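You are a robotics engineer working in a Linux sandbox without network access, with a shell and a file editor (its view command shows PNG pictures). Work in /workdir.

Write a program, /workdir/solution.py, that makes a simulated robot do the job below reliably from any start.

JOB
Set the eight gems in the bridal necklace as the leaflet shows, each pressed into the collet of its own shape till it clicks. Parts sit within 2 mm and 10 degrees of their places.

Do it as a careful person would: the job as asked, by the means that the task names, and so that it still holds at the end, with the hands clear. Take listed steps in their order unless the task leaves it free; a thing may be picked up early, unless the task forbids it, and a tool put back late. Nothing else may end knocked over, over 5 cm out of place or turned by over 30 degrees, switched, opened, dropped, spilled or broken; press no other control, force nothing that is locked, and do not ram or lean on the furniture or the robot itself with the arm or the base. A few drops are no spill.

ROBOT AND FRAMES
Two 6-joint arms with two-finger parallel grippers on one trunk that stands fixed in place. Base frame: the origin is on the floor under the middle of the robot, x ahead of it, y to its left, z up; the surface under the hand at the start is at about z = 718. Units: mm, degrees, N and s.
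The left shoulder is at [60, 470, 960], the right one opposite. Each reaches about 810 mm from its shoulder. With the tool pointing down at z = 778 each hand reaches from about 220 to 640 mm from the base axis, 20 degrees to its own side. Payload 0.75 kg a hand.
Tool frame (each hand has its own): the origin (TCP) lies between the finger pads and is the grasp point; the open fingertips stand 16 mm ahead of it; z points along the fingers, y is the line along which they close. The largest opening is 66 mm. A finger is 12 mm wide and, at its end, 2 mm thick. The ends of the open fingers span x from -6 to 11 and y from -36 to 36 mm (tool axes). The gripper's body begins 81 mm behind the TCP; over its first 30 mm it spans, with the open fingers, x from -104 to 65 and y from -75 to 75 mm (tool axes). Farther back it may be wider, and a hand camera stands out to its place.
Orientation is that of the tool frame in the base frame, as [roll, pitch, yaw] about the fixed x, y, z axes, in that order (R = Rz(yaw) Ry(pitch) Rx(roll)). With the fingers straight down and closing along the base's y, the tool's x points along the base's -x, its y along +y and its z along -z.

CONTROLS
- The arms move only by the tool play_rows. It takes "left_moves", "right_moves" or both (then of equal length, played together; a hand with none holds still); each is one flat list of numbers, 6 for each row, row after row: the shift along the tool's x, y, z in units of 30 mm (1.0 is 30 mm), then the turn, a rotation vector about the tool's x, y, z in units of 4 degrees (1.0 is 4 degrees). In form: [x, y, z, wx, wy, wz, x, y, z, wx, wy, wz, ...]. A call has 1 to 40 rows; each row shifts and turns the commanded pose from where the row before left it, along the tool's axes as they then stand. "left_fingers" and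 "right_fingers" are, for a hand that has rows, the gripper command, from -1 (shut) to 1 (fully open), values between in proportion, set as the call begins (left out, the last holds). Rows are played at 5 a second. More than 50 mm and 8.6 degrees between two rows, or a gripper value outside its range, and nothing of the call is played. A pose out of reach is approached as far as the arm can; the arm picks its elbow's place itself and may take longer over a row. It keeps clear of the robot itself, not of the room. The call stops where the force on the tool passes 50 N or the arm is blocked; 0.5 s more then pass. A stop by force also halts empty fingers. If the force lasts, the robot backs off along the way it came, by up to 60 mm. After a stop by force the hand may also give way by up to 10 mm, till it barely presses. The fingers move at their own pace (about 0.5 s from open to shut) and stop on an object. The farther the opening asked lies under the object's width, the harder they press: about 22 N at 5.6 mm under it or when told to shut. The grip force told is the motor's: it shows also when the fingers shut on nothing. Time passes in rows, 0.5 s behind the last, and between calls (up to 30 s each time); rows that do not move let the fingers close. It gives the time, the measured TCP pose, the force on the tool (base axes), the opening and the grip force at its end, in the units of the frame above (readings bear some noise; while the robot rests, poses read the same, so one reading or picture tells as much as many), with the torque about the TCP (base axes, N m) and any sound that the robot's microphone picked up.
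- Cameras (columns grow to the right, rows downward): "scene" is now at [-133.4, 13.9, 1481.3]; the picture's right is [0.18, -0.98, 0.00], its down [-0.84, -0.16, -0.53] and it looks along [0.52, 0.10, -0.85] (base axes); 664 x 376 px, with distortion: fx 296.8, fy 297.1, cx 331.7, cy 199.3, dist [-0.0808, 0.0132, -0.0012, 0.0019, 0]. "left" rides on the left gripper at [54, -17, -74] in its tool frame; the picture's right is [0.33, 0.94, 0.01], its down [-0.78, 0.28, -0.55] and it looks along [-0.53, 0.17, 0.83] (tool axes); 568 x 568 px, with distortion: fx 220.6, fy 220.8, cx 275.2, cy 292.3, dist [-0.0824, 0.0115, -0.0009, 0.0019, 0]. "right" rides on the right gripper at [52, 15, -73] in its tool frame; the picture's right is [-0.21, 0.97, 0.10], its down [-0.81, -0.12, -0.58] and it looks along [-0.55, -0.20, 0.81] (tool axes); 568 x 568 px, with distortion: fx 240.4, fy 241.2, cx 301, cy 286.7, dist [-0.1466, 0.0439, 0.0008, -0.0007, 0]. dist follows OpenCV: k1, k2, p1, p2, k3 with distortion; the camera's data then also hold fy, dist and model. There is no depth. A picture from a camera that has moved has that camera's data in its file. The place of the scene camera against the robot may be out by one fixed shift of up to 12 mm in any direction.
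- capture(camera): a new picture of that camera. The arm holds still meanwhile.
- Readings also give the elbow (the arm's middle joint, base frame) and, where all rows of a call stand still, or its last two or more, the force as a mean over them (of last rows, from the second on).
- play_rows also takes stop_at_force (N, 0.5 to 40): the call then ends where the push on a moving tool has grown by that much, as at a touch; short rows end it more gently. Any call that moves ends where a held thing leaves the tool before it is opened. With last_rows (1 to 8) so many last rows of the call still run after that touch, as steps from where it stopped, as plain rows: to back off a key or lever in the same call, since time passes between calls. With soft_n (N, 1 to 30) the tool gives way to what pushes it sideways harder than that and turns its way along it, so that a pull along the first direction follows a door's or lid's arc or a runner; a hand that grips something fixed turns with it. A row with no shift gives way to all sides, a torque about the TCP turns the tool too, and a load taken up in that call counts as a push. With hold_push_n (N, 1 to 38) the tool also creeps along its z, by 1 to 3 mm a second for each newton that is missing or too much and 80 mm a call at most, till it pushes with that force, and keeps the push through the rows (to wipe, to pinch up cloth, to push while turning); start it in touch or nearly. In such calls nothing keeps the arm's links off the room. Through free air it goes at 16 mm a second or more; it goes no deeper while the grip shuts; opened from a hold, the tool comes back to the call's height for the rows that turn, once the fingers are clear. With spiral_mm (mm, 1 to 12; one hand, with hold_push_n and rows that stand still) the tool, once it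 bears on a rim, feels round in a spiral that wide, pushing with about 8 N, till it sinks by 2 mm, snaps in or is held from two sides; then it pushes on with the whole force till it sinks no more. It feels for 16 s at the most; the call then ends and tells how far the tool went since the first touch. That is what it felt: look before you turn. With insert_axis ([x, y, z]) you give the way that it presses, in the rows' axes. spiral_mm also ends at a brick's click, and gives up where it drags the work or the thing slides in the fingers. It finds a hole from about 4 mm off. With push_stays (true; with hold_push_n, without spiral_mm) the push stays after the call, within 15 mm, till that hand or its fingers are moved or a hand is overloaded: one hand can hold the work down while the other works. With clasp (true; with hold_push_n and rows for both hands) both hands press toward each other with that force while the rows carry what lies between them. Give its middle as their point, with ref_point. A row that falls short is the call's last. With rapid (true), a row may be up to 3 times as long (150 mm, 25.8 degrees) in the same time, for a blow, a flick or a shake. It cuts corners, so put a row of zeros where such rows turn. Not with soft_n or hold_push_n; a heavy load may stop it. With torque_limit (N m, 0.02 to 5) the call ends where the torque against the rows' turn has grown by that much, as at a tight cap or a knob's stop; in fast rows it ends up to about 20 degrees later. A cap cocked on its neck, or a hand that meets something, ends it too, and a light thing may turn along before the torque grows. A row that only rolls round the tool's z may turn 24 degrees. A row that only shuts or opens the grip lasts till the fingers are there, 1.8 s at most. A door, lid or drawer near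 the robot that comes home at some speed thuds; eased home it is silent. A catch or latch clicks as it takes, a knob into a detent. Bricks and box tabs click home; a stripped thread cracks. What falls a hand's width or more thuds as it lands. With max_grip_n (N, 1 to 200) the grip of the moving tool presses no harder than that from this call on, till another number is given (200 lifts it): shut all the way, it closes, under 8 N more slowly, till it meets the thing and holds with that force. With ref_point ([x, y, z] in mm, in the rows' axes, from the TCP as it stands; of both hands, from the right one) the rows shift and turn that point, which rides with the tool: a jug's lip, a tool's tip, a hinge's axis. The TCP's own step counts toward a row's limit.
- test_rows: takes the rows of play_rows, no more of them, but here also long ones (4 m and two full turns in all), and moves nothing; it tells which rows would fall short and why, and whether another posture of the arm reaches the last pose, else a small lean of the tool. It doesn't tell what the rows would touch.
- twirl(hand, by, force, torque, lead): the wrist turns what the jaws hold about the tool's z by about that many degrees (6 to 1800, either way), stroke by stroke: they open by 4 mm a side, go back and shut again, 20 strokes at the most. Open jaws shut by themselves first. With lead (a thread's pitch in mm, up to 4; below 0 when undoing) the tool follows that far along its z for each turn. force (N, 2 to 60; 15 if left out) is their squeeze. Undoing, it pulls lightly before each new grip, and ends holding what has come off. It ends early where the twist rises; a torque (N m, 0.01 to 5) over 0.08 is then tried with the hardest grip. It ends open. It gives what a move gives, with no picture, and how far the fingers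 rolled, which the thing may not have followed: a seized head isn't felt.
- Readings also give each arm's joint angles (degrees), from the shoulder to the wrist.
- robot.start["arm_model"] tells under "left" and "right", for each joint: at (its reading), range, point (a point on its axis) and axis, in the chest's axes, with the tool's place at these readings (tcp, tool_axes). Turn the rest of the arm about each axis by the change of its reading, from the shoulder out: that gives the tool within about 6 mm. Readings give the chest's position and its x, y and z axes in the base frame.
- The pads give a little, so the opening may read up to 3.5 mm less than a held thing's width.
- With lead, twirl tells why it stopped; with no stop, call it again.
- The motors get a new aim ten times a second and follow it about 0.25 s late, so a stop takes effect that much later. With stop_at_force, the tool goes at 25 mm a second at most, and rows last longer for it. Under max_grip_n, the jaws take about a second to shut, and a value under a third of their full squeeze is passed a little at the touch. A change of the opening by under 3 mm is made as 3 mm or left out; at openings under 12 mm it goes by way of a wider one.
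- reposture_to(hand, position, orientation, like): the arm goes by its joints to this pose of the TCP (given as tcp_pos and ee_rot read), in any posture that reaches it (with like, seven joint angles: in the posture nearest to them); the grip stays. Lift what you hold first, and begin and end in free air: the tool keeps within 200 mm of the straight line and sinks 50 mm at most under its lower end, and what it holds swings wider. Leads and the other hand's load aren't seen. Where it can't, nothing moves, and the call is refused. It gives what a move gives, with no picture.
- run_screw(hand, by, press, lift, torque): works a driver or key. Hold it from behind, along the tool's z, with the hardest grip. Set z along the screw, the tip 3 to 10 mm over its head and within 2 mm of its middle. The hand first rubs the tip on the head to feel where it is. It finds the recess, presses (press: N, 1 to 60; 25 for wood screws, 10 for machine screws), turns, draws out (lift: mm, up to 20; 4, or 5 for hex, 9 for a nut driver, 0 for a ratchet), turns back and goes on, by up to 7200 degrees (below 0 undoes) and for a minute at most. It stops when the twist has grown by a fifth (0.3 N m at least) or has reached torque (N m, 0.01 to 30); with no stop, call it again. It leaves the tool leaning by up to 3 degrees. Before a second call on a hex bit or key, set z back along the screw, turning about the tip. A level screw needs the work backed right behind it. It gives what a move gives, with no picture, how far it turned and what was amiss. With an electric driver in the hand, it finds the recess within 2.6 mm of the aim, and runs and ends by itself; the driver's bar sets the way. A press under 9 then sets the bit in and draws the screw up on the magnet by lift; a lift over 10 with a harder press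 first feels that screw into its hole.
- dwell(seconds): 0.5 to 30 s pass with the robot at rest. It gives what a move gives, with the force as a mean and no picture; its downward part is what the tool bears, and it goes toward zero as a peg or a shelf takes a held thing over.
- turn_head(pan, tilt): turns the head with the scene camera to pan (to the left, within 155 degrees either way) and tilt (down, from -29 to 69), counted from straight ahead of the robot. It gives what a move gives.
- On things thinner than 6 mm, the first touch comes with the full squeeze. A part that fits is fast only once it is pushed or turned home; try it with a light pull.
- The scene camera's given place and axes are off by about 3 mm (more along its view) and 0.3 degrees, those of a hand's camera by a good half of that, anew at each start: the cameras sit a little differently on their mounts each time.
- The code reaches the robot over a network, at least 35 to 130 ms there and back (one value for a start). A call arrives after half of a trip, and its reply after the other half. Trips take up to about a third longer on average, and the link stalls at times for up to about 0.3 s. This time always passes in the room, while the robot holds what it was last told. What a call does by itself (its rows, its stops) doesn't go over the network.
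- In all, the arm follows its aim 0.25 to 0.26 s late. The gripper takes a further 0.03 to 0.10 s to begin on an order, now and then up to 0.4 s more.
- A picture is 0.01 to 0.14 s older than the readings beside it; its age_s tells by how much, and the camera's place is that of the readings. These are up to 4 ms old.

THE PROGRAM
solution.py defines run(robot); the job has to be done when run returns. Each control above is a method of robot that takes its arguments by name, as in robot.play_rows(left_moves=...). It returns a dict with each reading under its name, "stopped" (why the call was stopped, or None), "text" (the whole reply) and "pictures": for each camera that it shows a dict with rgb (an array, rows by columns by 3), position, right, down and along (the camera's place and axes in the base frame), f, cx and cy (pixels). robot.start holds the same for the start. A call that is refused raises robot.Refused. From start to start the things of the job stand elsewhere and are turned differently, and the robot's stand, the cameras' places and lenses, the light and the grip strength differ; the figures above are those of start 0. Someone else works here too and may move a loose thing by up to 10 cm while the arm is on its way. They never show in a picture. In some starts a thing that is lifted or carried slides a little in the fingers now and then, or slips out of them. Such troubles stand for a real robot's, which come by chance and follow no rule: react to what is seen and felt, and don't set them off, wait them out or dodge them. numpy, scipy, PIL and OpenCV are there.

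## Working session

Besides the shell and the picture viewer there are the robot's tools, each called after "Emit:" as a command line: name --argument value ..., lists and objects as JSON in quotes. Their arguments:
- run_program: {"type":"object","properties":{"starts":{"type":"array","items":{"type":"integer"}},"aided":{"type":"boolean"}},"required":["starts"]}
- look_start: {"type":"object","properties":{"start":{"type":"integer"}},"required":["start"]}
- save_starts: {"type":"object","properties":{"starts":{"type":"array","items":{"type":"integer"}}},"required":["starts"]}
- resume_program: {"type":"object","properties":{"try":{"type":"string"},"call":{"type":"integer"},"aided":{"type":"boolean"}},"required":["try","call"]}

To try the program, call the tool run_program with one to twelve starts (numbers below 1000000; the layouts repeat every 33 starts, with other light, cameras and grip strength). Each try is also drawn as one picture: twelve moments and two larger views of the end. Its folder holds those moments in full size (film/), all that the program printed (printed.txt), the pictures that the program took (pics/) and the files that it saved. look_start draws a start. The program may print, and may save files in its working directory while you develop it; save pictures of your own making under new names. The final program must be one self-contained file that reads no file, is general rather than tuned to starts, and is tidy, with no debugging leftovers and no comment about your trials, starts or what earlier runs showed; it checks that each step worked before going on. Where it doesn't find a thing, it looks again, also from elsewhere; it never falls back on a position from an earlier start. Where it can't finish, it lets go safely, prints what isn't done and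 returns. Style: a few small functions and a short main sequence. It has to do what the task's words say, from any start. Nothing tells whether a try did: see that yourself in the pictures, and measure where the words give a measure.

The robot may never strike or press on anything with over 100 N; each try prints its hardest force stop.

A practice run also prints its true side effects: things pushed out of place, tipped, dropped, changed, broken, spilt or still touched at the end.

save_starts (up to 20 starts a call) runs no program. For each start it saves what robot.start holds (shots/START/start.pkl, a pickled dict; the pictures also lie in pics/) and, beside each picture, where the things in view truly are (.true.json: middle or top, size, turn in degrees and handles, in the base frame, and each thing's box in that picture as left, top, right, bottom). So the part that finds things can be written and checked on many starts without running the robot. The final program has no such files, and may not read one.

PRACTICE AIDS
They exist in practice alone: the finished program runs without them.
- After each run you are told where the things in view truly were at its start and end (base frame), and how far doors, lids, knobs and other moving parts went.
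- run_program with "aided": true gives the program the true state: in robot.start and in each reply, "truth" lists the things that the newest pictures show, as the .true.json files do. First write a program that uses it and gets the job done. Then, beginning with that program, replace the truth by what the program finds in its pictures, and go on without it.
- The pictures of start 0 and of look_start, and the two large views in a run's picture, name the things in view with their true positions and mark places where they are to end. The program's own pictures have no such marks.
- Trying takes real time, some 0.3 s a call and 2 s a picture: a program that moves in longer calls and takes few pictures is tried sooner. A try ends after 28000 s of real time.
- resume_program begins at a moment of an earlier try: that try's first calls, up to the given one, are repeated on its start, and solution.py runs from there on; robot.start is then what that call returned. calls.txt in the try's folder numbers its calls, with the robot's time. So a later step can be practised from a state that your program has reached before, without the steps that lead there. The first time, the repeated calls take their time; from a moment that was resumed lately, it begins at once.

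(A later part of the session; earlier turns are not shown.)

```bash
cd /workdir && ls && wc -l src/* && cat build.py && ls runs 2>/dev/null | tail -5
```

```text
an1.py
an2.py
ba0.py
ba1.py
ba2.py
br.sh
build.py
bz.py
carve.py
closeups.py
ctx.sh
cu.py
dev
dg.sh
dv.py
e.py
ed.py
fz.py
gemposes.pkl
hd.py
jl.py
kin.py
lay.py
lay2.py
lib.py
mont.py
o1.txt
o2.txt
old
pa.py
par.pkl
pics
poses0.pkl
pv.py
r2.py
rect0.py
rp.py
runs
sh.py
shots
solution.py
src
start0
startblock.pkl
sz.py
t1.py
t10.py
t11.py
t12.py
t13.py
t14.py
t15.py
t16.py
t2.py
t20.py
t21.py
t22.py
t23.py
t24.py
t25.py
t26.py
t27.py
t28.py
t29.py
t3.py
t30.py
t31.py
t32.py
t33.py
t34.py
t35.py
t36.py
t37.py
t38.py
t39.py
t4.py
t40.py
t41.py
t42.py
t43.py
t44.py
t45.py
t5.py
t6.py
t7.py
t8.py
t9.py
tab.py
tab.txt
velvet.pkl
vis.py
  116 src/a_base.py
   86 src/b_model.py
  139 src/c_view.py
  118 src/d_block.py
   91 src/e_gem.py
  222 src/f_arm.py
  258 src/g_bench.py
  115 src/h_plan.py
  282 src/i_work.py
 1427 total
import glob,sys
src=''.join(open(f).read() for f in sorted(glob.glob('/workdir/src/*.py')))
if len(sys.argv)>1:
    src+=''.join('\n'+open(f'/workdir/dev/{f}.py').read() for f in ['log']+sys.argv[1:])
else:
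    src=''.join(l for l in src.splitlines(True) if '#DEV' not in l).rstrip()+'\n'
open('/workdir/solution.py','w').write(src)
021_start7
022_start0
022_start11
022_start3
022_start31
```

```bash
cd /workdir && cat src/a_base.py src/b_model.py src/c_view.py
```

```text
"""Sets the eight gems of the bridal necklace, guided by the hand cameras.

The parts are modelled in the units of a setting block that is 250 wide; their
true size is measured at each start. Poses are 4 x 4 matrices, angles degrees.
"""
import itertools
import re
from collections import namedtuple

import cv2
import numpy as np
from scipy import ndimage
from scipy.optimize import least_squares, linear_sum_assignment
from scipy.spatial.transform import Rotation

inv, norm = np.linalg.inv, np.linalg.norm

def note(*a): pass  #DEV
def shot(*a): pass  #DEV
def keep(*a): pass  #DEV


class Trouble(Exception):
    """A step did not work out."""


class Missing(Exception):
    """A thing is not to be seen from anywhere."""


# ---------------------------------------------------------------- geometry

def rot(vector):
    return Rotation.from_rotvec(vector, degrees=True).as_matrix()


def rotvec(pose):
    return Rotation.from_matrix(pose[:3, :3]).as_rotvec(degrees=True)


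def frame(place=(0, 0, 0), axes=np.eye(3)):
    pose = np.eye(4)
    pose[:3, :3], pose[:3, 3] = axes, place
    return pose


def flat(x, y, z=0.0, yaw=0.0):
    return frame((x, y, z), rot((0, 0, yaw)))


def raised(pose, height):
    return flat(0, 0, height) @ pose


def nudged(pose, change):
    return pose @ frame(change[:3], rot(change[3:6]))


def apart(a, b):
    return norm(a[:2, 3] - b[:2, 3])


def yaw_of(pose):
    return np.degrees(np.arctan2(pose[1, 0], pose[0, 0]))


def scaled(pose, factor):
    return frame(pose[:3, 3] * factor, pose[:3, :3])


def apply(pose, points):
    return np.asarray(points) @ pose[:3, :3].T + pose[:3, 3]


def unit(vectors):
    return vectors / (norm(vectors, axis=-1, keepdims=True) + 1e-12)


def wrap(angle, period=360):
    return (angle + period / 2) % period - period / 2


def at_height(points, z):
    return np.c_[points, np.full(len(points), z)]


def arc(radius, angles, centre=(0, 0)):
    return radius * np.c_[np.cos(np.radians(angles)), np.sin(np.radians(angles))] + centre


def grown(outline, margin):
    """An anticlockwise polygon with each side moved outward by margin."""
    along = unit(np.roll(outline, -1, 0) - outline)
    out = np.c_[along[:, 1], -along[:, 0]]
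    before = np.roll(out, 1, 0)
    return outline + margin * (out + before) / (1 + (out * before).sum(1))[:, None]


def along_sides(corners, spacing, closed=True):
    """Points on the sides of a polygon, each with the normal to its left."""
    rows = []
    for a, b in list(zip(corners, np.roll(corners, -1, 0)))[:None if closed else -1]:
        count = max(1, int(norm(b - a) / spacing))
        dx, dy = unit(b - a)
        rows += [[*(a + (b - a) * (i + 1) / (count + 1)), -dy, dx] for i in range(count)]
    return np.array(rows)


def box(xs, ys, zs):
    return np.array(list(itertools.product(xs, ys, zs)), float)


def mirrored(right_half):
    return np.r_[right_half, right_half[::-1] * [-1, 1]]


# ---------------------------------------------------------------- the parts

# repeat: the turn after which the gem looks the same; grips: the directions across which the fingers
# can hold it, each with a cost (the first is also the axis to tip it about); waist: the middle of its
# widest part; seats: its collets; tilt: 0 if it lies upright, 90 on its edge, 180 upside down.
Kind = namedtuple("Kind", "name colour outline repeat grips waist seats tilt", defaults=[0])

DROP = np.insert(mirrored(np.array([(4.04, -15.75), (9.43, -11.28), (10.87, -4.31), (7.45, 4.82)])), 4, (0, 15.75), 0)
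SQUARE = mirrored(np.array([(6.5, -9.5), (9.5, -6.5), (9.5, 6.5), (6.5, 9.5)]))
TWELVE = arc(1, np.arange(12) * 30)

# In the order of the leaflet's steps.
KINDS = [
    Kind("oval", "red", TWELVE * (14.7, 10.5), 180, {0: 0.5, 90: 0}, (0, 0), [(0, -31.1)]),
    Kind("drop", "green", DROP, 360, {0: 0, 90: 2, 180: 0, 270: 2}, (0, -3.8), [(0, -75.85)]),
    Kind("round", "white", TWELVE * 10.2, 30, {15: 0, 0: 1}, (0, 0), [(-39, -21.35), (39, -21.35)]),
    Kind("square", "red", SQUARE, 90, {0: 0, 45: 3}, (0, 0), [(-66.3, 1.95), (66.3, 1.95)]),
    Kind("small round", "green", TWELVE * 8, 30, {15: 0, 0: 1}, (0, 0), [(-80.55, 31.75), (80.55, 31.75)]),
]
GEM_RINGS = [(0, 0.92), (2.4, 1), (8.3, 1), (10.6, 0.82), (12.2, 0.5)]  # height, share of the outline
GILT_Z, WAIST_Z, TOP_Z = 2.4, 5.4, 12.2  # of a gem: where its gilt back ends, the middle of its sides, its table
BLOCK = np.array([(125, 112.5), (-125, 112.5), (-125, -112.5), (125, -112.5)])
BLOCK_SIDE = np.r_[arc(3, [-75, -50, -25, 0], (-3, 3)), arc(3, [0, 25, 50], (-3, 19)),
                   arc(1.5, [45, 65, 85], (-5.5, 24.5))]  # outward offset, height
VELVET_Z, PLATE_Z, RIM_Z, PLAY = 26, 27.6, 31.5, 1.03
LOOSE_Z = 29.1  # of a gem that lies in its collet but is not pressed home
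COLLAR = np.r_[arc(97.55, np.linspace(179.2, 360.8, 61), (0, 46.9)),
               arc(68.2, np.linspace(353.5, 186.5, 51), (0, 57.1))]
PENDANT = grown(KINDS[1].outline, 6.28) + KINDS[1].seats[0]
HOLES = [grown(kind.outline, PLAY) + seat for kind in KINDS for seat in kind.seats]
PEARLS = at_height(mirrored(arc(np.polyval([-0.00168, 0.0516, 100.41], np.arange(27))[:, None],
                                np.polyval([-0.00274, 3.223, -82.01], np.arange(27)), (0, 46.75))), 28.45)

# Corners of one finger in the tool's axes, from its tip up, with y counted outward from its pad.
FINGER = np.concatenate([box(xs, (0, thick), [z]) for z, xs, thick in
                         [(16, (-1.7, 9), 0.66), (-14, (-5, 15.3), 12.7), (-42, (-9, 24), 23), (-81, (-13, 37), 25)]])
KNUCKLE = np.array([-11, 18, -9])
TIP = np.array([3.6, 0, 16])
HOUSING = np.r_[box((-104, -60), (-21, 21), (-96, -125)), box((-30, 37), (-75, 75), (-81, -111))]
CAMERA = box((-13, 13), (-13, 13), (-25, 6))  # round its lens
STAND = np.array([173, 837])  # the hands keep ahead of this x or above this z
DOWN = np.diag([-1.0, 1, -1])


def hinge(kind):
    return rot((0, 0, next(iter(kind.grips))))[:, 0]


def gem_rings(kind):
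    middle = 0.58 * kind.outline.mean(0)
    return np.array([at_height(middle + (kind.outline - middle) * share, z) for z, share in GEM_RINGS])


def attitude(kind):
    """The gem's own axes in those of the place that it lies on."""
    pose = frame(axes=rot(kind.tilt * hinge(kind))) @ flat(0, 0, -WAIST_Z)
    return raised(pose, -apply(pose, gem_rings(kind))[..., 2].min())


def gem_corners(kind):
    """The corners of the part that stands out in a picture: the stone, the whole gem or its gilt back."""
    rings = gem_rings(kind)
    return apply(attitude(kind), np.concatenate({0: rings[1:], 90: rings, 180: rings[:2]}[kind.tilt]))


def tipped(kind, tilt):
    """The same kind of gem, lying on another face."""
    kind = next(upright for upright in KINDS if upright.name == kind.name)
    if not tilt:
        return kind
    grip = next(iter(kind.grips))
    kind = kind._replace(tilt=tilt, grips={grip: 0, grip + 180: 0})
    if tilt == 90:
        return kind._replace(repeat=360, waist=(0, 0))
    return kind._replace(colour="gold", waist=np.negative(kind.waist))


def tipping(kind):
    """The turn that takes a gem from its table onto its edge, or from there onto its back; it falls the last bit."""
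    return frame(axes=rot(3 * hinge(kind))) @ attitude(tipped(kind, kind.tilt - 90)) @ inv(attitude(kind))


def finger_corners(gap, corners=FINGER):
    return [(corners + (0, gap / 2, 0)) * (1, side, 1) for side in (1, -1)]


# ---------------------------------------------------------------- pictures

class View:
    """One picture with its lens; `free` marks the pixels that nothing hides."""

    def __init__(self, picture):
        self.rgb = cv2.GaussianBlur(np.asarray(picture["rgb"], np.float32), (0, 0), 0.6)
        self.focal = np.array([picture["f"], picture.get("fy", picture["f"])])
        self.centre = np.array([picture["cx"], picture["cy"]])
        self.dist = np.array(picture.get("dist", np.zeros(5)), float)
        axes = np.array([picture["right"], picture["down"], picture["along"]]).T
        self.read = frame(picture["position"], Rotation.from_matrix(axes).as_matrix())
        self.free = np.zeros(self.rgb.shape[:2], np.float32)
        self.free[3:-3, 3:-3] = 1
        self.place, self.has_block = self.read, False

    def pixels(self, pose, points):
        """Where the points of a body show, given its pose in the camera's axes."""
        c = apply(pose, points)
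        depth = np.maximum(c[..., 2], np.hypot(c[..., 0], c[..., 1]) / 3 + 1e-6)
        x, y = c[..., 0] / depth, c[..., 1] / depth
        k1, k2, p1, p2, k3 = self.dist
        r = np.minimum(x * x + y * y, 3.5)
        g = 1 + r * (k1 + r * (k2 + r * k3))
        return np.stack([x * g + 2 * p1 * x * y + p2 * (r + 2 * x * x),
                         y * g + 2 * p2 * x * y + p1 * (r + 2 * y * y)], -1) * self.focal + self.centre

    def shows(self, pose, points):
        c = apply(pose, points)
        ahead = np.hypot(c[..., 0], c[..., 1]) < 1.75 * c[..., 2]
        return ahead & (sample(self.free, self.pixels(pose, points)) > 0.99)

    def covered(self, pose, corners, margin=0):
        """The pixels that a convex body covers."""
        between = [corners * t + corners[:, None] * (1 - t) for t in (0.2, 0.5)]
        pixels = self.pixels(pose, np.reshape(between, (-1, 3)))
        hull = cv2.convexHull(pixels.round().astype(np.int32))
        mask = cv2.fillConvexPoly(np.zeros(self.free.shape, np.uint8), hull, 1)
        return cv2.polylines(mask, [hull], True, 1, 2 * margin + 1) > 0

    def hide(self, pose, corners, margin=3):
        self.free[self.covered(pose, corners, margin)] = 0

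    def from_above(self, pose, xs, ys, z):
        """The colours on a level grid of a body, and which of them are in view."""
        grid = np.stack([*np.meshgrid(xs, ys), np.full((len(ys), len(xs)), z)], -1)
        return sample(self.rgb, self.pixels(pose, grid)), self.shows(pose, grid)


def sample(image, pixels):
    grid = np.asarray(pixels, np.float32)
    grid = grid.reshape(len(grid) if grid.ndim > 1 else 1, -1, 2)
    values = cv2.remap(image, grid, None, cv2.INTER_LINEAR, borderMode=cv2.BORDER_REPLICATE)
    return values.reshape(np.shape(pixels)[:-1] + image.shape[2:])


def peak_offset(before, peak, after):
    return np.clip(0.5 * (before - after) / np.minimum(before - 2 * peak + after, -1e-9), -1, 1)


def strongest(response, steps, least):
    """For each row the place of its best peak, nearer ones favoured, and its strength."""
    inner = response[:, 1:-1]
    peaks = inner * (inner >= response[:, :-2]) * (inner > response[:, 2:]) * (inner > least)
    best = (peaks / (1 + 2 * (steps[1:-1] / steps[-1]) ** 2)).argmax(1)
    rows = np.arange(len(best))
    fine = peak_offset(*(response[rows, best + i] for i in range(3)))
    return steps[best + 1] + fine * (steps[1] - steps[0]), peaks[rows, best]


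def picture_normals(view, pose, points, tangents, sides):
    """Pixels of edge points and the normals there that point to the given side."""
    pixels = view.pixels(pose, points)
    along = unit(view.pixels(pose, points + 0.1 * tangents) - pixels)
    normals = np.c_[along[:, 1], -along[:, 0]]
    towards = ((view.pixels(pose, points + 0.1 * sides) - pixels) * normals).sum(1)
    return pixels, normals * np.sign(towards)[:, None]


def robust_fit(misfit, spreads, tolerance, start=None):
    """Gauss-Newton with Cauchy weights; spreads are the prior sizes of the unknowns."""
    spreads = np.asarray(spreads, float)
    x = np.zeros(len(spreads)) if start is None else np.array(start, float)
    error = misfit(x)
    slopes = np.array([(misfit(x + step) - error) / 1e-3 for step in 1e-3 * np.eye(len(x))]).T
    prior, change = (tolerance / spreads) ** 2, np.zeros(len(x))
    for width in tolerance * np.array([4, 3, 2, 1.5, 1, 1, 1, 1]):
        weighted = slopes.T / (1 + ((error + slopes @ change) / width) ** 2)
        change = -np.linalg.solve(weighted @ slopes + np.diag(prior), weighted @ error + prior * x)
    return x + change


def masked_match(image, valid, pattern, inside):
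    """Correlation of a pattern with the valid pixels, less where few of them overlap."""
    def total(a, b):
        return cv2.matchTemplate(np.float32(a * valid), np.float32(b * inside), cv2.TM_CCORR)
    count = np.maximum(total(1, 1), 1)
    a, b = total(image, 1), total(1, pattern)
    spread = (total(image ** 2, 1) - a * a / count + 1) * (total(1, pattern ** 2) - b * b / count + 1)
    correlation = (total(image, pattern) - a * b / count) / np.sqrt(np.maximum(spread, 1))
    return correlation * (count / inside.sum()) ** 0.3


def outline_of(view, pose, corners, count=64):
    """Points spread along the outline of a convex body, their pixels and outward normals."""
    seen = view.pixels(pose, corners)
    a = cv2.convexHull(np.float32(seen), returnPoints=False).ravel()
    b = np.roll(a, -1)
    walked = np.r_[0, np.cumsum(norm(seen[b] - seen[a], axis=1))]
    side, share = np.divmod(np.interp((np.arange(count) + 0.5) / count, walked / walked[-1],
                                      np.arange(len(walked))), 1)
    a, b = a[side.astype(int)], b[side.astype(int)]
    points = corners[a] + share[:, None] * (corners[b] - corners[a])
    return points, view.pixels(pose, points), unit(seen[b] - seen[a])[:, ::-1] * (1, -1)


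def fit_outline(view, image, bodies, guess, spreads, reaches, least):
    """Fits convex bodies that are brighter in the image than what is round them.

    spreads: how far they may be shifted along and turned about their own axes.
    Gives their pose in the camera's axes and the share of the outline that agrees.
    """
    x = np.zeros(7)  # shift, turn, and by how many pixels the outline looks thinner
    for reach in reaches:
        pose = nudged(guess, x)
        points, pixels, normals = map(np.concatenate, zip(*(outline_of(view, pose, b) for b in bodies)))
        visible = view.shows(pose, points)
        steps = np.arange(-reach, reach + 0.01, 0.5)
        profiles = sample(image, pixels[:, None] + steps[:, None] * normals[:, None])
        offsets, fall = strongest(-ndimage.gaussian_filter1d(profiles, 1, order=1, mode="nearest"), steps, least)
        found, edges = visible & (fall > 0), pixels + offsets[:, None] * normals

        def misfit(x):
            return (((view.pixels(nudged(guess, x), points) - edges) * normals).sum(1) - x[6])[found]

        x = robust_fit(misfit, np.divide([*spreads, 0.5], 3), max(0.4, reach / 5), x)
    return nudged(guess, x), (abs(misfit(x)) < 0.7).sum() / max(visible.sum(), len(points) / 3)
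```

```bash
cd /workdir && cat src/d_block.py src/e_gem.py src/f_arm.py
```

```text
# ---------------------------------------------------------------- seeing the block

GOLD_EDGES = np.concatenate(
    [at_height(along_sides(outline, 3.5), PLATE_Z) for outline in (COLLAR, PENDANT)]
    + [at_height(along_sides(hole[::-1], 2.3), RIM_Z) for hole in HOLES])
BLOCK_EDGES = along_sides(BLOCK[::-1].astype(float), 7)


def block_pattern(yaw, size, cell):
    """The brightness of the block from above, and which cells belong to it."""
    half = int(195 / cell)
    pattern = np.zeros((2 * half + 1,) * 2, np.uint8)
    layers = [(grown(BLOCK, 12), 250), (BLOCK, 20), (COLLAR, 220), (PENDANT, 220)]
    for outline, shade in layers + [(hole, 70) for hole in HOLES]:
        corners = apply(flat(0, 0, 0, yaw), at_height(outline, 0))[:, :2] * size / cell + half
        cv2.fillPoly(pattern, [(corners * 16).round().astype(np.int32)], shade, shift=4)
    return cv2.GaussianBlur(pattern / 200, (0, 0), 0.8), pattern > 0


def detail(image, valid, width):
    """An image less most of its local mean."""
    weight = cv2.GaussianBlur(np.float32(valid), (0, 0), width) + 1e-3
    mean = cv2.GaussianBlur(np.float32(image * valid), (0, 0), width) / weight
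    return image - 0.8 * mean - 0.2 * image[valid].mean()


def search_block(view, guess, shift, yaws, cell):
    """The pose near a guess at which the block's pattern matches best."""
    steps = np.arange(-int((195 + shift) / cell), int((195 + shift) / cell) + 1) * cell
    colours, valid = view.from_above(guess, steps, steps, PLATE_Z)
    if not valid.any():
        return guess
    image = detail(np.log(colours[..., 1] + 15), valid, 14 / cell)
    tries = []
    for yaw, size in itertools.product(yaws, (0.92, 0.96, 1, 1.04, 1.08)):
        pattern, inside = block_pattern(yaw, size, cell)
        score = masked_match(image, valid, detail(pattern, inside, 14 / cell), inside)
        _, best, _, place = cv2.minMaxLoc(score)
        tries.append((best, *((np.array(place) - len(score) // 2) * cell), yaw, size))
    _, x, y, yaw, size = max(tries)
    return scaled(guess @ flat(x, y, PLATE_Z, yaw), 1 / size) @ flat(0, 0, -PLATE_Z)


def block_edges(pose, sharp_only):
    """Points on the block's edges as this pose shows them, and their brighter sides."""
    eye = inv(pose)[:3, 3]
    gold = GOLD_EDGES
    if sharp_only:
        gold = gold[((eye[:2] - gold[:, :2]) * gold[:, 2:4]).sum(1) > -0.05 * eye[2]]
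    outside = ((eye[:2] - BLOCK_EDGES[:, :2]) * BLOCK_EDGES[:, 2:]).sum(1)
    rim = BLOCK_SIDE[((BLOCK_SIDE[:, 0] - outside[:, None]) / (eye[2] - BLOCK_SIDE[:, 1])).argmax(1)]
    outline = np.c_[BLOCK_EDGES[:, :2] + rim[:, :1] * BLOCK_EDGES[:, 2:], rim[:, 1]]
    return np.r_[gold[:, [0, 1, 4]], outline], at_height(np.r_[gold[:, 2:4], BLOCK_EDGES[:, 2:]], 0)


def find_pearls(view, pose):
    """The seed pearls that show near their expected places, and their pixels."""
    sight = unit(PEARLS - inv(pose)[:3, 3])
    across = unit(np.cross(sight, (0, 1, 0)))
    up = np.cross(sight, across)
    a, b = np.meshgrid(*[np.linspace(-6, 6, 25)] * 2)
    patches = PEARLS[:, None, None] + a[..., None] * across[:, None, None] + b[..., None] * up[:, None, None]
    shade = 16 * np.sqrt(sample(view.rgb, view.pixels(pose, patches))[..., 2])
    spot = ndimage.gaussian_filter(shade, (0, 2, 2)) - ndimage.gaussian_filter(shade, (0, 3.4, 3.4))
    n = np.arange(len(PEARLS))
    i, j = np.divmod(np.where(np.hypot(a, b) < 2.8, spot, -99).reshape(len(n), -1).argmax(1), 25)
    peak = spot[n, i, j]
    da = a[i, j] + 0.5 * peak_offset(spot[n, i, j - 1], peak, spot[n, i, j + 1])
    db = b[i, j] + 0.5 * peak_offset(spot[n, i - 1, j], peak, spot[n, i + 1, j])
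    apart = norm(np.gradient(view.pixels(pose, PEARLS), axis=0), axis=1) > 5
    found = view.shows(pose, PEARLS) & apart & (peak > 6) & (np.hypot(da, db) < 2.2)
    return PEARLS[found], view.pixels(pose, PEARLS + da[:, None] * across + db[:, None] * up)[found]


def fit_block(view, guess, tilt_doubt):
    """Refines the block's pose in the camera's axes; also gives the share of edges that agree."""
    x = np.zeros(7)
    for reach in (10, 7, 5, 3, 2.5, 2.5):
        pose = nudged(guess, x)
        points, sides = block_edges(pose, reach < 4)
        visible = view.shows(pose, points)
        if visible.sum() < 50:
            return pose, 0
        points, sides = points[visible], sides[visible]
        pixels, normals = picture_normals(view, pose, points, np.cross(sides, (0, 0, 1)), sides)
        steps = np.arange(-reach, reach + 0.01, 0.5)
        green = sample(view.rgb, pixels[:, None] + steps[:, None] * normals[:, None])[..., 1]
        offsets, strength = strongest(ndimage.gaussian_filter1d(green, 1, order=1, mode="nearest"), steps, 2)
        found, edges = strength > 0, pixels + offsets[:, None] * normals
        pearls, spots = find_pearls(view, pose) if reach < 4 else (PEARLS[:0], np.zeros((0, 2)))

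        def misfit(x):
            across = ((view.pixels(nudged(guess, x), points) - edges) * normals).sum(1) + x[6] - 0.2
            return np.r_[across[found], (view.pixels(nudged(guess, x), pearls) - spots).ravel()]

        x = robust_fit(misfit, [20, 20, 20, tilt_doubt, tilt_doubt, 6, 0.1], max(0.35, reach / 4 - 0.5), x)
    return nudged(guess, x), (abs(misfit(x)[:found.sum()]) < 0.8).sum() / np.mean([found.sum(), len(points)])


def see_block(view, guess, shift, turn, tilt_doubt=3.0):
    """The block's pose in the camera's axes, or None where it does not show well enough."""
    def fit_from(start):
        pose, agreeing = fit_block(view, start, tilt_doubt)
        wrong_height = abs(inv(pose)[2, 3] - inv(guess)[2, 3]) > 3 + 18 * tilt_doubt
        return pose, agreeing - 0.25 * wrong_height

    fits = [fit_from(guess)]
    for wide, enough in ((False, 0.8), (True, 0.68)):
        if max(fit[1] for fit in fits) > enough:
            break
        start = search_block(view, guess, shift, range(-turn, turn + 1, 6), 3) if wide else guess
        fits.append(fit_from(search_block(view, start, 15, (-3, 0, 3), 1.5)))
        fits.append(fit_from(fits[-1][0]))
    pose, agreeing = max(fits, key=lambda fit: fit[1])
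    view.agreeing = agreeing  #DEV
    return pose if agreeing > 0.68 else None


# ---------------------------------------------------------------- seeing a gem

def gilt(colours, ground=None):
    """How golden colours are, from 0 to 1; given the ground's colour, the glare of a mirrored lamp counts too."""
    hue, saturation, _ = cv2.split(cv2.cvtColor(colours, cv2.COLOR_RGB2HSV))
    golden = np.clip((22 - abs(hue - 37)) / 8, 0, 1) * np.clip(4 * saturation - 1.2, 0, 1)
    if ground is None:
        return golden
    return np.minimum(golden + np.maximum(colours[..., 1] - max(ground[1] + 12, 175), 0) / 25, 1)


def ground_at(view, level):
    colours, valid = view.from_above(level, *[np.arange(-26, 27, 2)] * 2, 0)
    return np.median(colours[valid | ~valid.any()], 0)


def tinted(view, kind, level):
    """An image in which such a gem is bright, and the table, gold or velvet round a level's origin less so."""
    if kind.tilt == 90:
        return 16 * norm(np.sqrt(view.rgb) - np.sqrt(ground_at(view, level)), axis=-1)
    if kind.tilt == 180:
        return 80 * cv2.GaussianBlur(gilt(view.rgb, ground_at(view, level)), (0, 0), 0.6)
    red, green, blue = np.moveaxis(view.rgb, -1, 0)
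    tint = {"red": red - green - 0.6 * np.maximum(green - blue, 0), "green": green - red, "white": blue}
    return 16 * np.sqrt(np.maximum(tint[kind.colour], 0) + 5)


def gilding_misfit(view, kind, pose):
    """The share of a gem's picture that is golden where it should be stone, or the other way round."""
    own, rings = pose @ attitude(kind), gem_rings(kind)
    back, stone = (view.covered(own, np.concatenate(part)) for part in (rings[:2], rings[1:]))
    expected = back if inv(own)[2, 3] < GILT_Z else ~stone
    shown = (back | stone) & (view.free > 0)
    wrong = np.where(expected, 1 - gilt(view.rgb, ground_at(view, pose)), gilt(view.rgb))
    return wrong[shown].sum() / (shown.sum() + 1)


def gem_likeness(view, level, colour, reach, on_block):
    """How much each 2 mm cell of a level surface looks like the middle of a gem, and which are in view."""
    mixes = {"red": (10, -10, 0), "green": (-12, 12, 0), "white": (-2, 0, 6) if on_block else (16, 32, 32)}
    steps, radius = np.arange(-reach - 26, reach + 27, 2), np.hypot(*np.mgrid[-26:27:2, -26:27:2])
    colours, valid = view.from_above(level, steps, steps, 9.5)
    if colour == "gold":
        shade = 10 * gilt(colours, ground_at(view, level) if reach < 50 else None)
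    else:
        shade = np.log(colours / 200 + 0.15) @ mixes[colour]

    def mean(image, inner, outer):
        ring = np.float32((radius >= inner) & (radius < outer))
        total, count = (cv2.matchTemplate(np.float32(valid * part), ring, cv2.TM_CCORR) for part in (image, 1))
        return total / np.maximum(count, 1)

    contrast = np.maximum(mean(shade, 0, 7.5) - mean(shade, 10, 15), 0)
    clutter = 1 if on_block else 1 + abs(mean(shade ** 2, 18, 26) - mean(shade, 18, 26) ** 2)
    valid = ndimage.minimum_filter(valid, 7)[13:-13, 13:-13]
    return valid * contrast ** 2 / (contrast ** 2 + 6 * clutter), valid


def peaks(score, least):
    """The places of a score grid's peaks, from its middle, the highest first."""
    cells = np.argwhere((score > least) & (score == ndimage.maximum_filter(score, 17)))
    return [2.0 * (cell[::-1] - len(score) // 2) for cell in sorted(cells, key=lambda cell: -score[tuple(cell)])]


def search_gem(view, image, corners, level, yaws, sizes):
    """The upright pose near the origin of a level surface at which a gem's outline matches best."""
    slope = np.stack([ndimage.gaussian_filter(image, 1, order) for order in ((0, 1), (1, 0))], -1)
    slope *= view.free[..., None] / np.sqrt(norm(slope, axis=-1, keepdims=True) + 1)
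    places = at_height(np.mgrid[-5:5.1:0.625, -5:5.1:0.625].reshape(2, -1).T, 9.5)
    middles, tries = view.pixels(level, places), []
    for yaw in yaws:
        _, pixels, normals = outline_of(view, level @ flat(0, 0, 0, yaw), corners, 32)
        for size in sizes:
            along = sample(slope, middles[:, None] + (pixels - middles[len(places) // 2]) * size)
            score = -np.einsum("ijk,jk->i", along, normals)
            tries.append((score.max(), *places[score.argmax()], yaw, size))
    *place, size = max(tries)[1:]
    return scaled(level @ flat(*place), 1 / size) @ flat(0, 0, -9.5)


def see_gem(view, kind, level, height_doubt):
    """A gem's pose in the camera's axes and the share of its outline that agrees."""
    image, corners = tinted(view, kind, level), gem_corners(kind)
    count = round(height_doubt / inv(level)[2, 3] / 0.035)
    guess = search_gem(view, image, corners, level, range(0, kind.repeat, 6), 1.035 ** np.arange(-count, count + 1))
    spreads = (10, 10, height_doubt, 1, 1, 15)
    if kind.tilt == 90:
        guess = min(guess, guess @ flat(0, 0, 0, 180), key=lambda pose: gilding_misfit(view, kind, pose))
    return fit_outline(view, image, [corners], guess, spreads, (3, 2.5, 2, 2), 0.25)


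# ---------------------------------------------------------------- an arm

JOINTS = [0, 1, 3, 4, 5, 6]  # waist, shoulder, elbow, forearm roll, wrist pitch, wrist roll
SLACK = np.array([0.15, 0.2, 0.42, 0.22, 0.28, 0.2])  # by how much friction makes each joint trail
SLACK_PER_MM = np.array([0, 0.0013, 0, 0, 0, 0])  # of reach
LOWEST, HIGHEST = np.array([-170, -100, 14, -100, 8, -174]), np.array([170, 69.8, 175, 100, 124, 174])
RUN_UP = np.array([0.25, 0.2, 0.4, 0.4, 0.4, 0.4])
STIFFNESS = np.array([5000, 4800, 5300, 4000, 6000, 4000])  # N mm per degree


def angle_about(axis, a, b):
    return np.degrees(np.arctan2(np.linalg.det([axis, a, b]), a @ b - (a @ axis) * (b @ axis)))


def rows_for(a, b, shift, turn):
    """How many rows it takes from one pose to another, at this shift or turn a row."""
    return max(norm(b[:3, 3] - a[:3, 3]) / shift, norm(rotvec(inv(a) @ b)) / turn)


class Linkage:
    """The kinematics of one arm."""

    def __init__(self, start, side):
        model = start["arm_model"][side]
        chest = frame(start["chest position"], np.transpose(start["chest axes"]))
        self.first, points, axes = (np.array(model[key], float)[JOINTS] for key in ("at", "point", "axis"))
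        self.points, self.axes = apply(chest, points), unit(axes) @ chest[:3, :3].T
        self.first_pose = chest @ frame(model["tcp"], Rotation.from_matrix(model["tool_axes"]).inv().as_matrix())

    def pose_at(self, joints):
        pose = np.eye(4)
        for turn, point in zip(rot(self.axes * (joints - self.first)[:, None]), self.points):
            pose = pose @ frame(point - turn @ point, turn)
        return pose @ self.first_pose

    def joints_for(self, pose):
        """Joint angles with the elbow up; the elbow comes out straight for a pose out of reach."""
        axes, (shoulder, elbow, wrist) = self.axes, self.points[[1, 2, 4]]
        motion = pose @ inv(self.first_pose)
        upper, fore, goal = elbow - shoulder, wrist - elbow, apply(motion, wrist) - shoulder
        turn = np.zeros(6)
        turn[0] = angle_about(axes[0], upper + fore, goal)
        bend = (goal @ goal - upper @ upper - fore @ fore) / (2 * norm(upper) * norm(fore))
        turn[2] = np.degrees(np.arccos(np.clip(bend, -1, 1))) - angle_about(axes[2], upper, fore)
        waist, bent = rot(axes[0] * turn[0]), rot(axes[2] * turn[2])
        turn[1] = angle_about(axes[1], upper + bent @ fore, waist.T @ goal)
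        rest = (waist @ rot(axes[1] * turn[1]) @ bent).T @ motion[:3, :3]
        pitch, last = angle_about(axes[4], axes[3], axes[5]), rest @ axes[5]
        turn[4] = np.sign(pitch) * np.degrees(np.arccos(np.clip(axes[3] @ last, -1, 1))) - pitch
        pitched = rot(axes[4] * turn[4])
        turn[3] = angle_about(axes[3], pitched @ axes[5], last)
        turn[5] = angle_about(axes[5], axes[4], (rot(axes[3] * turn[3]) @ pitched).T @ rest @ axes[4])
        return wrap(self.first + turn)

    def outward(self, place):
        return place[:2] - self.points[1, :2]


class Arm:
    """One arm with its camera. Its poses are the readings put right by what it has seen."""

    def __init__(self, robot, side, sounds):
        self.robot, self.side, self.reply = robot, side, robot.start
        self.links = Linkage(robot.start, side)
        self.told = self.aimed = self.links.first  # the last command, with and without the slack
        self.sense = np.zeros(6)  # the way each joint last turned
        self.sag = np.zeros(6)
        self.sightings, self.offsets = [], np.zeros(6)
        self.base = self.usual_base = np.eye(4)  # corrections that fit the last sighting, and all of them
        self.field = View(robot.start["pictures"][side])
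        self.mount = inv(self.field.read) @ self.read_pose()
        self.mishaps = []  # poses at which something went wrong
        self.white = np.ones(3, np.float32)
        self.sounds = sounds  # what the collets were heard to do since the last gem was set

    def reading(self, name):
        return np.array(self.reply[f"{self.side}_{name}"], float)

    def read_pose(self):
        axes = Rotation.from_euler("xyz", self.reading("ee_rot"), degrees=True).as_matrix()
        return frame(self.reading("tcp_pos"), axes)

    def joints(self):
        return self.links.joints_for(self.read_pose())

    def pose(self):
        return self.base @ self.links.pose_at(self.joints() + self.offsets)

    def joints_for(self, pose):
        return self.links.joints_for(inv(self.base) @ pose) - self.offsets

    def body(self):
        return np.r_[HOUSING, CAMERA + inv(self.mount)[:3, 3]]

    def room_to_stand(self, joints):
        """How far the hand stays from the robot's own stand, as the robot reckons it."""
        return (apply(self.links.pose_at(joints), self.body())[:, ::2] - STAND).max(1).min()

    def is_at(self, pose):
        """Takes note of where the tool truly is, and learns by how much each joint's reading is off."""
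        def misfit(x):
            errors = [inv(seen) @ flat(*x[6:]) @ self.links.pose_at(joints + x[:6]) for joints, seen in self.sightings]
            return np.ravel([[error[:3, 3], 4 * rotvec(error)] for error in errors])

        joints = self.joints()
        self.sightings = [old for old in self.sightings if norm(old[0] - joints) > 10] + [(joints, pose)]
        x = robust_fit(misfit, [4] * 6 + [8, 8, 8, 0.5], 1.5, [*self.offsets, 0, 0, 0, 0])
        self.offsets, self.usual_base = x[:6], flat(*x[6:])
        self.base = pose @ inv(self.links.pose_at(joints + self.offsets))

    def listen(self, reply):
        self.sounds += re.findall("snap|click|pop", " ".join(re.findall("heard:(.*)", reply["text"])))
        return reply

    @property
    def clicked(self):
        return bool(self.sounds) and self.sounds[-1] != "pop"

    def send(self, commands, gap=None):
        """Plays joint commands as rows; gap is the opening to ask of the fingers."""
        poses = [self.links.pose_at(joints) for joints in [self.told, *commands]]
        steps = [inv(a) @ b for a, b in zip(poses, poses[1:])]
        call = {f"{self.side}_moves": np.ravel([[s[:3, 3] / 30, rotvec(s) / 4] for s in steps]).tolist()}
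        if gap is not None:
            call[f"{self.side}_fingers"] = float(np.clip(gap / 33 - 1, -1, 1))
        self.reply = self.listen(self.robot.play_rows(**call))
        self.told = commands[-1]
        if self.reply["stopped"] or "out of reach" in self.reply["text"]:
            self.told = self.joints()  # the robot takes its next rows from where the tool stands
            self.break_off(self.reply["stopped"] or "it fell short")

    def break_off(self, why):
        self.aimed = self.joints()
        self.sense = self.sag = np.zeros(6)
        raise Trouble(f"the {self.side} arm stopped: {why}")

    def follow(self, path, gap=None, trust=0.0):
        """Moves through joint angles, allowing for friction and sag; trust: how much to learn of the sag."""
        if np.any(path[-1] - self.sag < LOWEST) or np.any(path[-1] - self.sag > HIGHEST):
            raise Trouble(f"a pose is out of the {self.side} arm's reach")
        if self.room_to_stand(path[-1]) < 3:
            raise Trouble("a pose is too near the robot's stand")
        commands = [self.told]
        for joints in np.array(path) - self.sag:
            self.sense = np.clip(self.sense + (joints - self.aimed) / 0.1, -1, 1)
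            self.aimed = joints
            reach = norm(self.links.outward(self.links.pose_at(joints)[:3, 3]))
            command = joints + self.sense * (SLACK + SLACK_PER_MM * reach)
            rows = rows_for(self.links.pose_at(commands[-1]), self.links.pose_at(command), 45, 8)
            commands.extend(np.linspace(commands[-1], command, int(rows) + 2)[1:])
        for first in range(1, len(commands), 40):
            self.send(commands[first:first + 40], gap)
        self.sag = self.sag + trust * (self.joints() - path[-1])
        if trust and (abs(self.sag).max() > 3.5 or self.reading("force")[2] > 25):
            self.break_off("something is in its way")

    def move(self, *poses, gap=None, step=28):
        """Goes through the poses, the joints turning evenly and the height changing evenly between them."""
        path = [self.aimed + self.sag]
        for pose in poses:
            start, end = path[-1], self.joints_for(pose)
            rough = [self.links.pose_at(joints) for joints in np.linspace(start, end, 9)]
            rows = 8 * max(rows_for(a, b, step, 6) for a, b in zip(rough, rough[1:]))
            for share in np.linspace(0, 1, int(rows) + 2)[1:]:
                between = self.links.pose_at(start + share * (end - start))
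                between[2, 3] = rough[0][2, 3] + share * (rough[-1][2, 3] - rough[0][2, 3])
                path.append(self.links.joints_for(between))
        self.follow(path[1:], gap, trust=1)

    def settle(self, pose, within, tries=6):
        """Comes down onto a pose with the same run-up in every joint, till the reading agrees."""
        goal, above = self.joints_for(pose), self.joints_for(raised(pose, 3))
        back = above - RUN_UP * np.sign(goal - above + 0.01)
        for _ in range(tries):
            here = self.pose()
            start = self.joints_for(raised(here, max(pose[2, 3] + 3 - here[2, 3], 0)))
            self.follow([start, start, (start + back) / 2, back, back, (back + above) / 2, above, goal], trust=0.6)
            note("      settle", self.pose()[:3, 3] - pose[:3, 3])  #DEV
            if norm((self.pose()[:3, 3] - pose[:3, 3]) / within) < 1:
                break

    def sink(self, depth):
        """Lowers the aim; gives how far the tool stays above it."""
        aim = self.links.pose_at(self.aimed + self.sag)
        self.follow([self.links.joints_for(raised(aim, -d)) for d in np.linspace(0, depth, int(depth / 4) + 2)[1:]])
        return self.read_pose()[2, 3] - aim[2, 3] + depth

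    def touch_down(self, distance):
        """Goes down till the tool rests lightly on something that is about this far below it."""
        for depth in (distance + 3, 2, 2, 2, 2, 2):
            if self.sink(depth) > 2.4:
                return
        raise Trouble("felt nothing under the hand")

    def press(self, most):
        """Winds up the joints' springs to press straight down, harder till it clicks; then relaxes."""
        heights = [self.links.pose_at(self.joints() + step)[2, 3] for step in 0.01 * np.eye(7, 6)]
        per_newton = np.degrees(heights[6] - np.array(heights[:6])) / 0.01 / STIFFNESS
        start, force = self.told, 0
        while not self.clicked and self.reading("force")[2] < most - 2 and force < 1.5 * most:
            force += min(7, most - self.reading("force")[2])
            self.send(np.linspace(self.told, np.minimum(start + force * per_newton, HIGHEST), 3)[[1, 2, 2]])
            note("    push", round(force), self.reading("force"), self.pose()[:3, 3], self.clicked)  #DEV
        self.send(np.linspace(self.told, start, 5)[1:])

    def holds(self):
        return self.reading("finger_gap") > 8 and self.reading("finger_force") > 5

    def grip(self, gap):
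        self.send([self.told] * 3, gap)

    def look(self):
        view = View(self.listen(self.robot.capture(camera=self.side))["pictures"][self.side])
        view.rgb /= self.white
        view.place = self.pose() @ inv(self.mount)
        view.n, view.mount, view.white = self.robot.n, self.mount, self.white  #DEV
        for finger in finger_corners(self.reading("finger_gap")):
            view.hide(self.mount, finger[:12], 2)
            view.hide(self.mount, finger[8:], 4)
        return view
```

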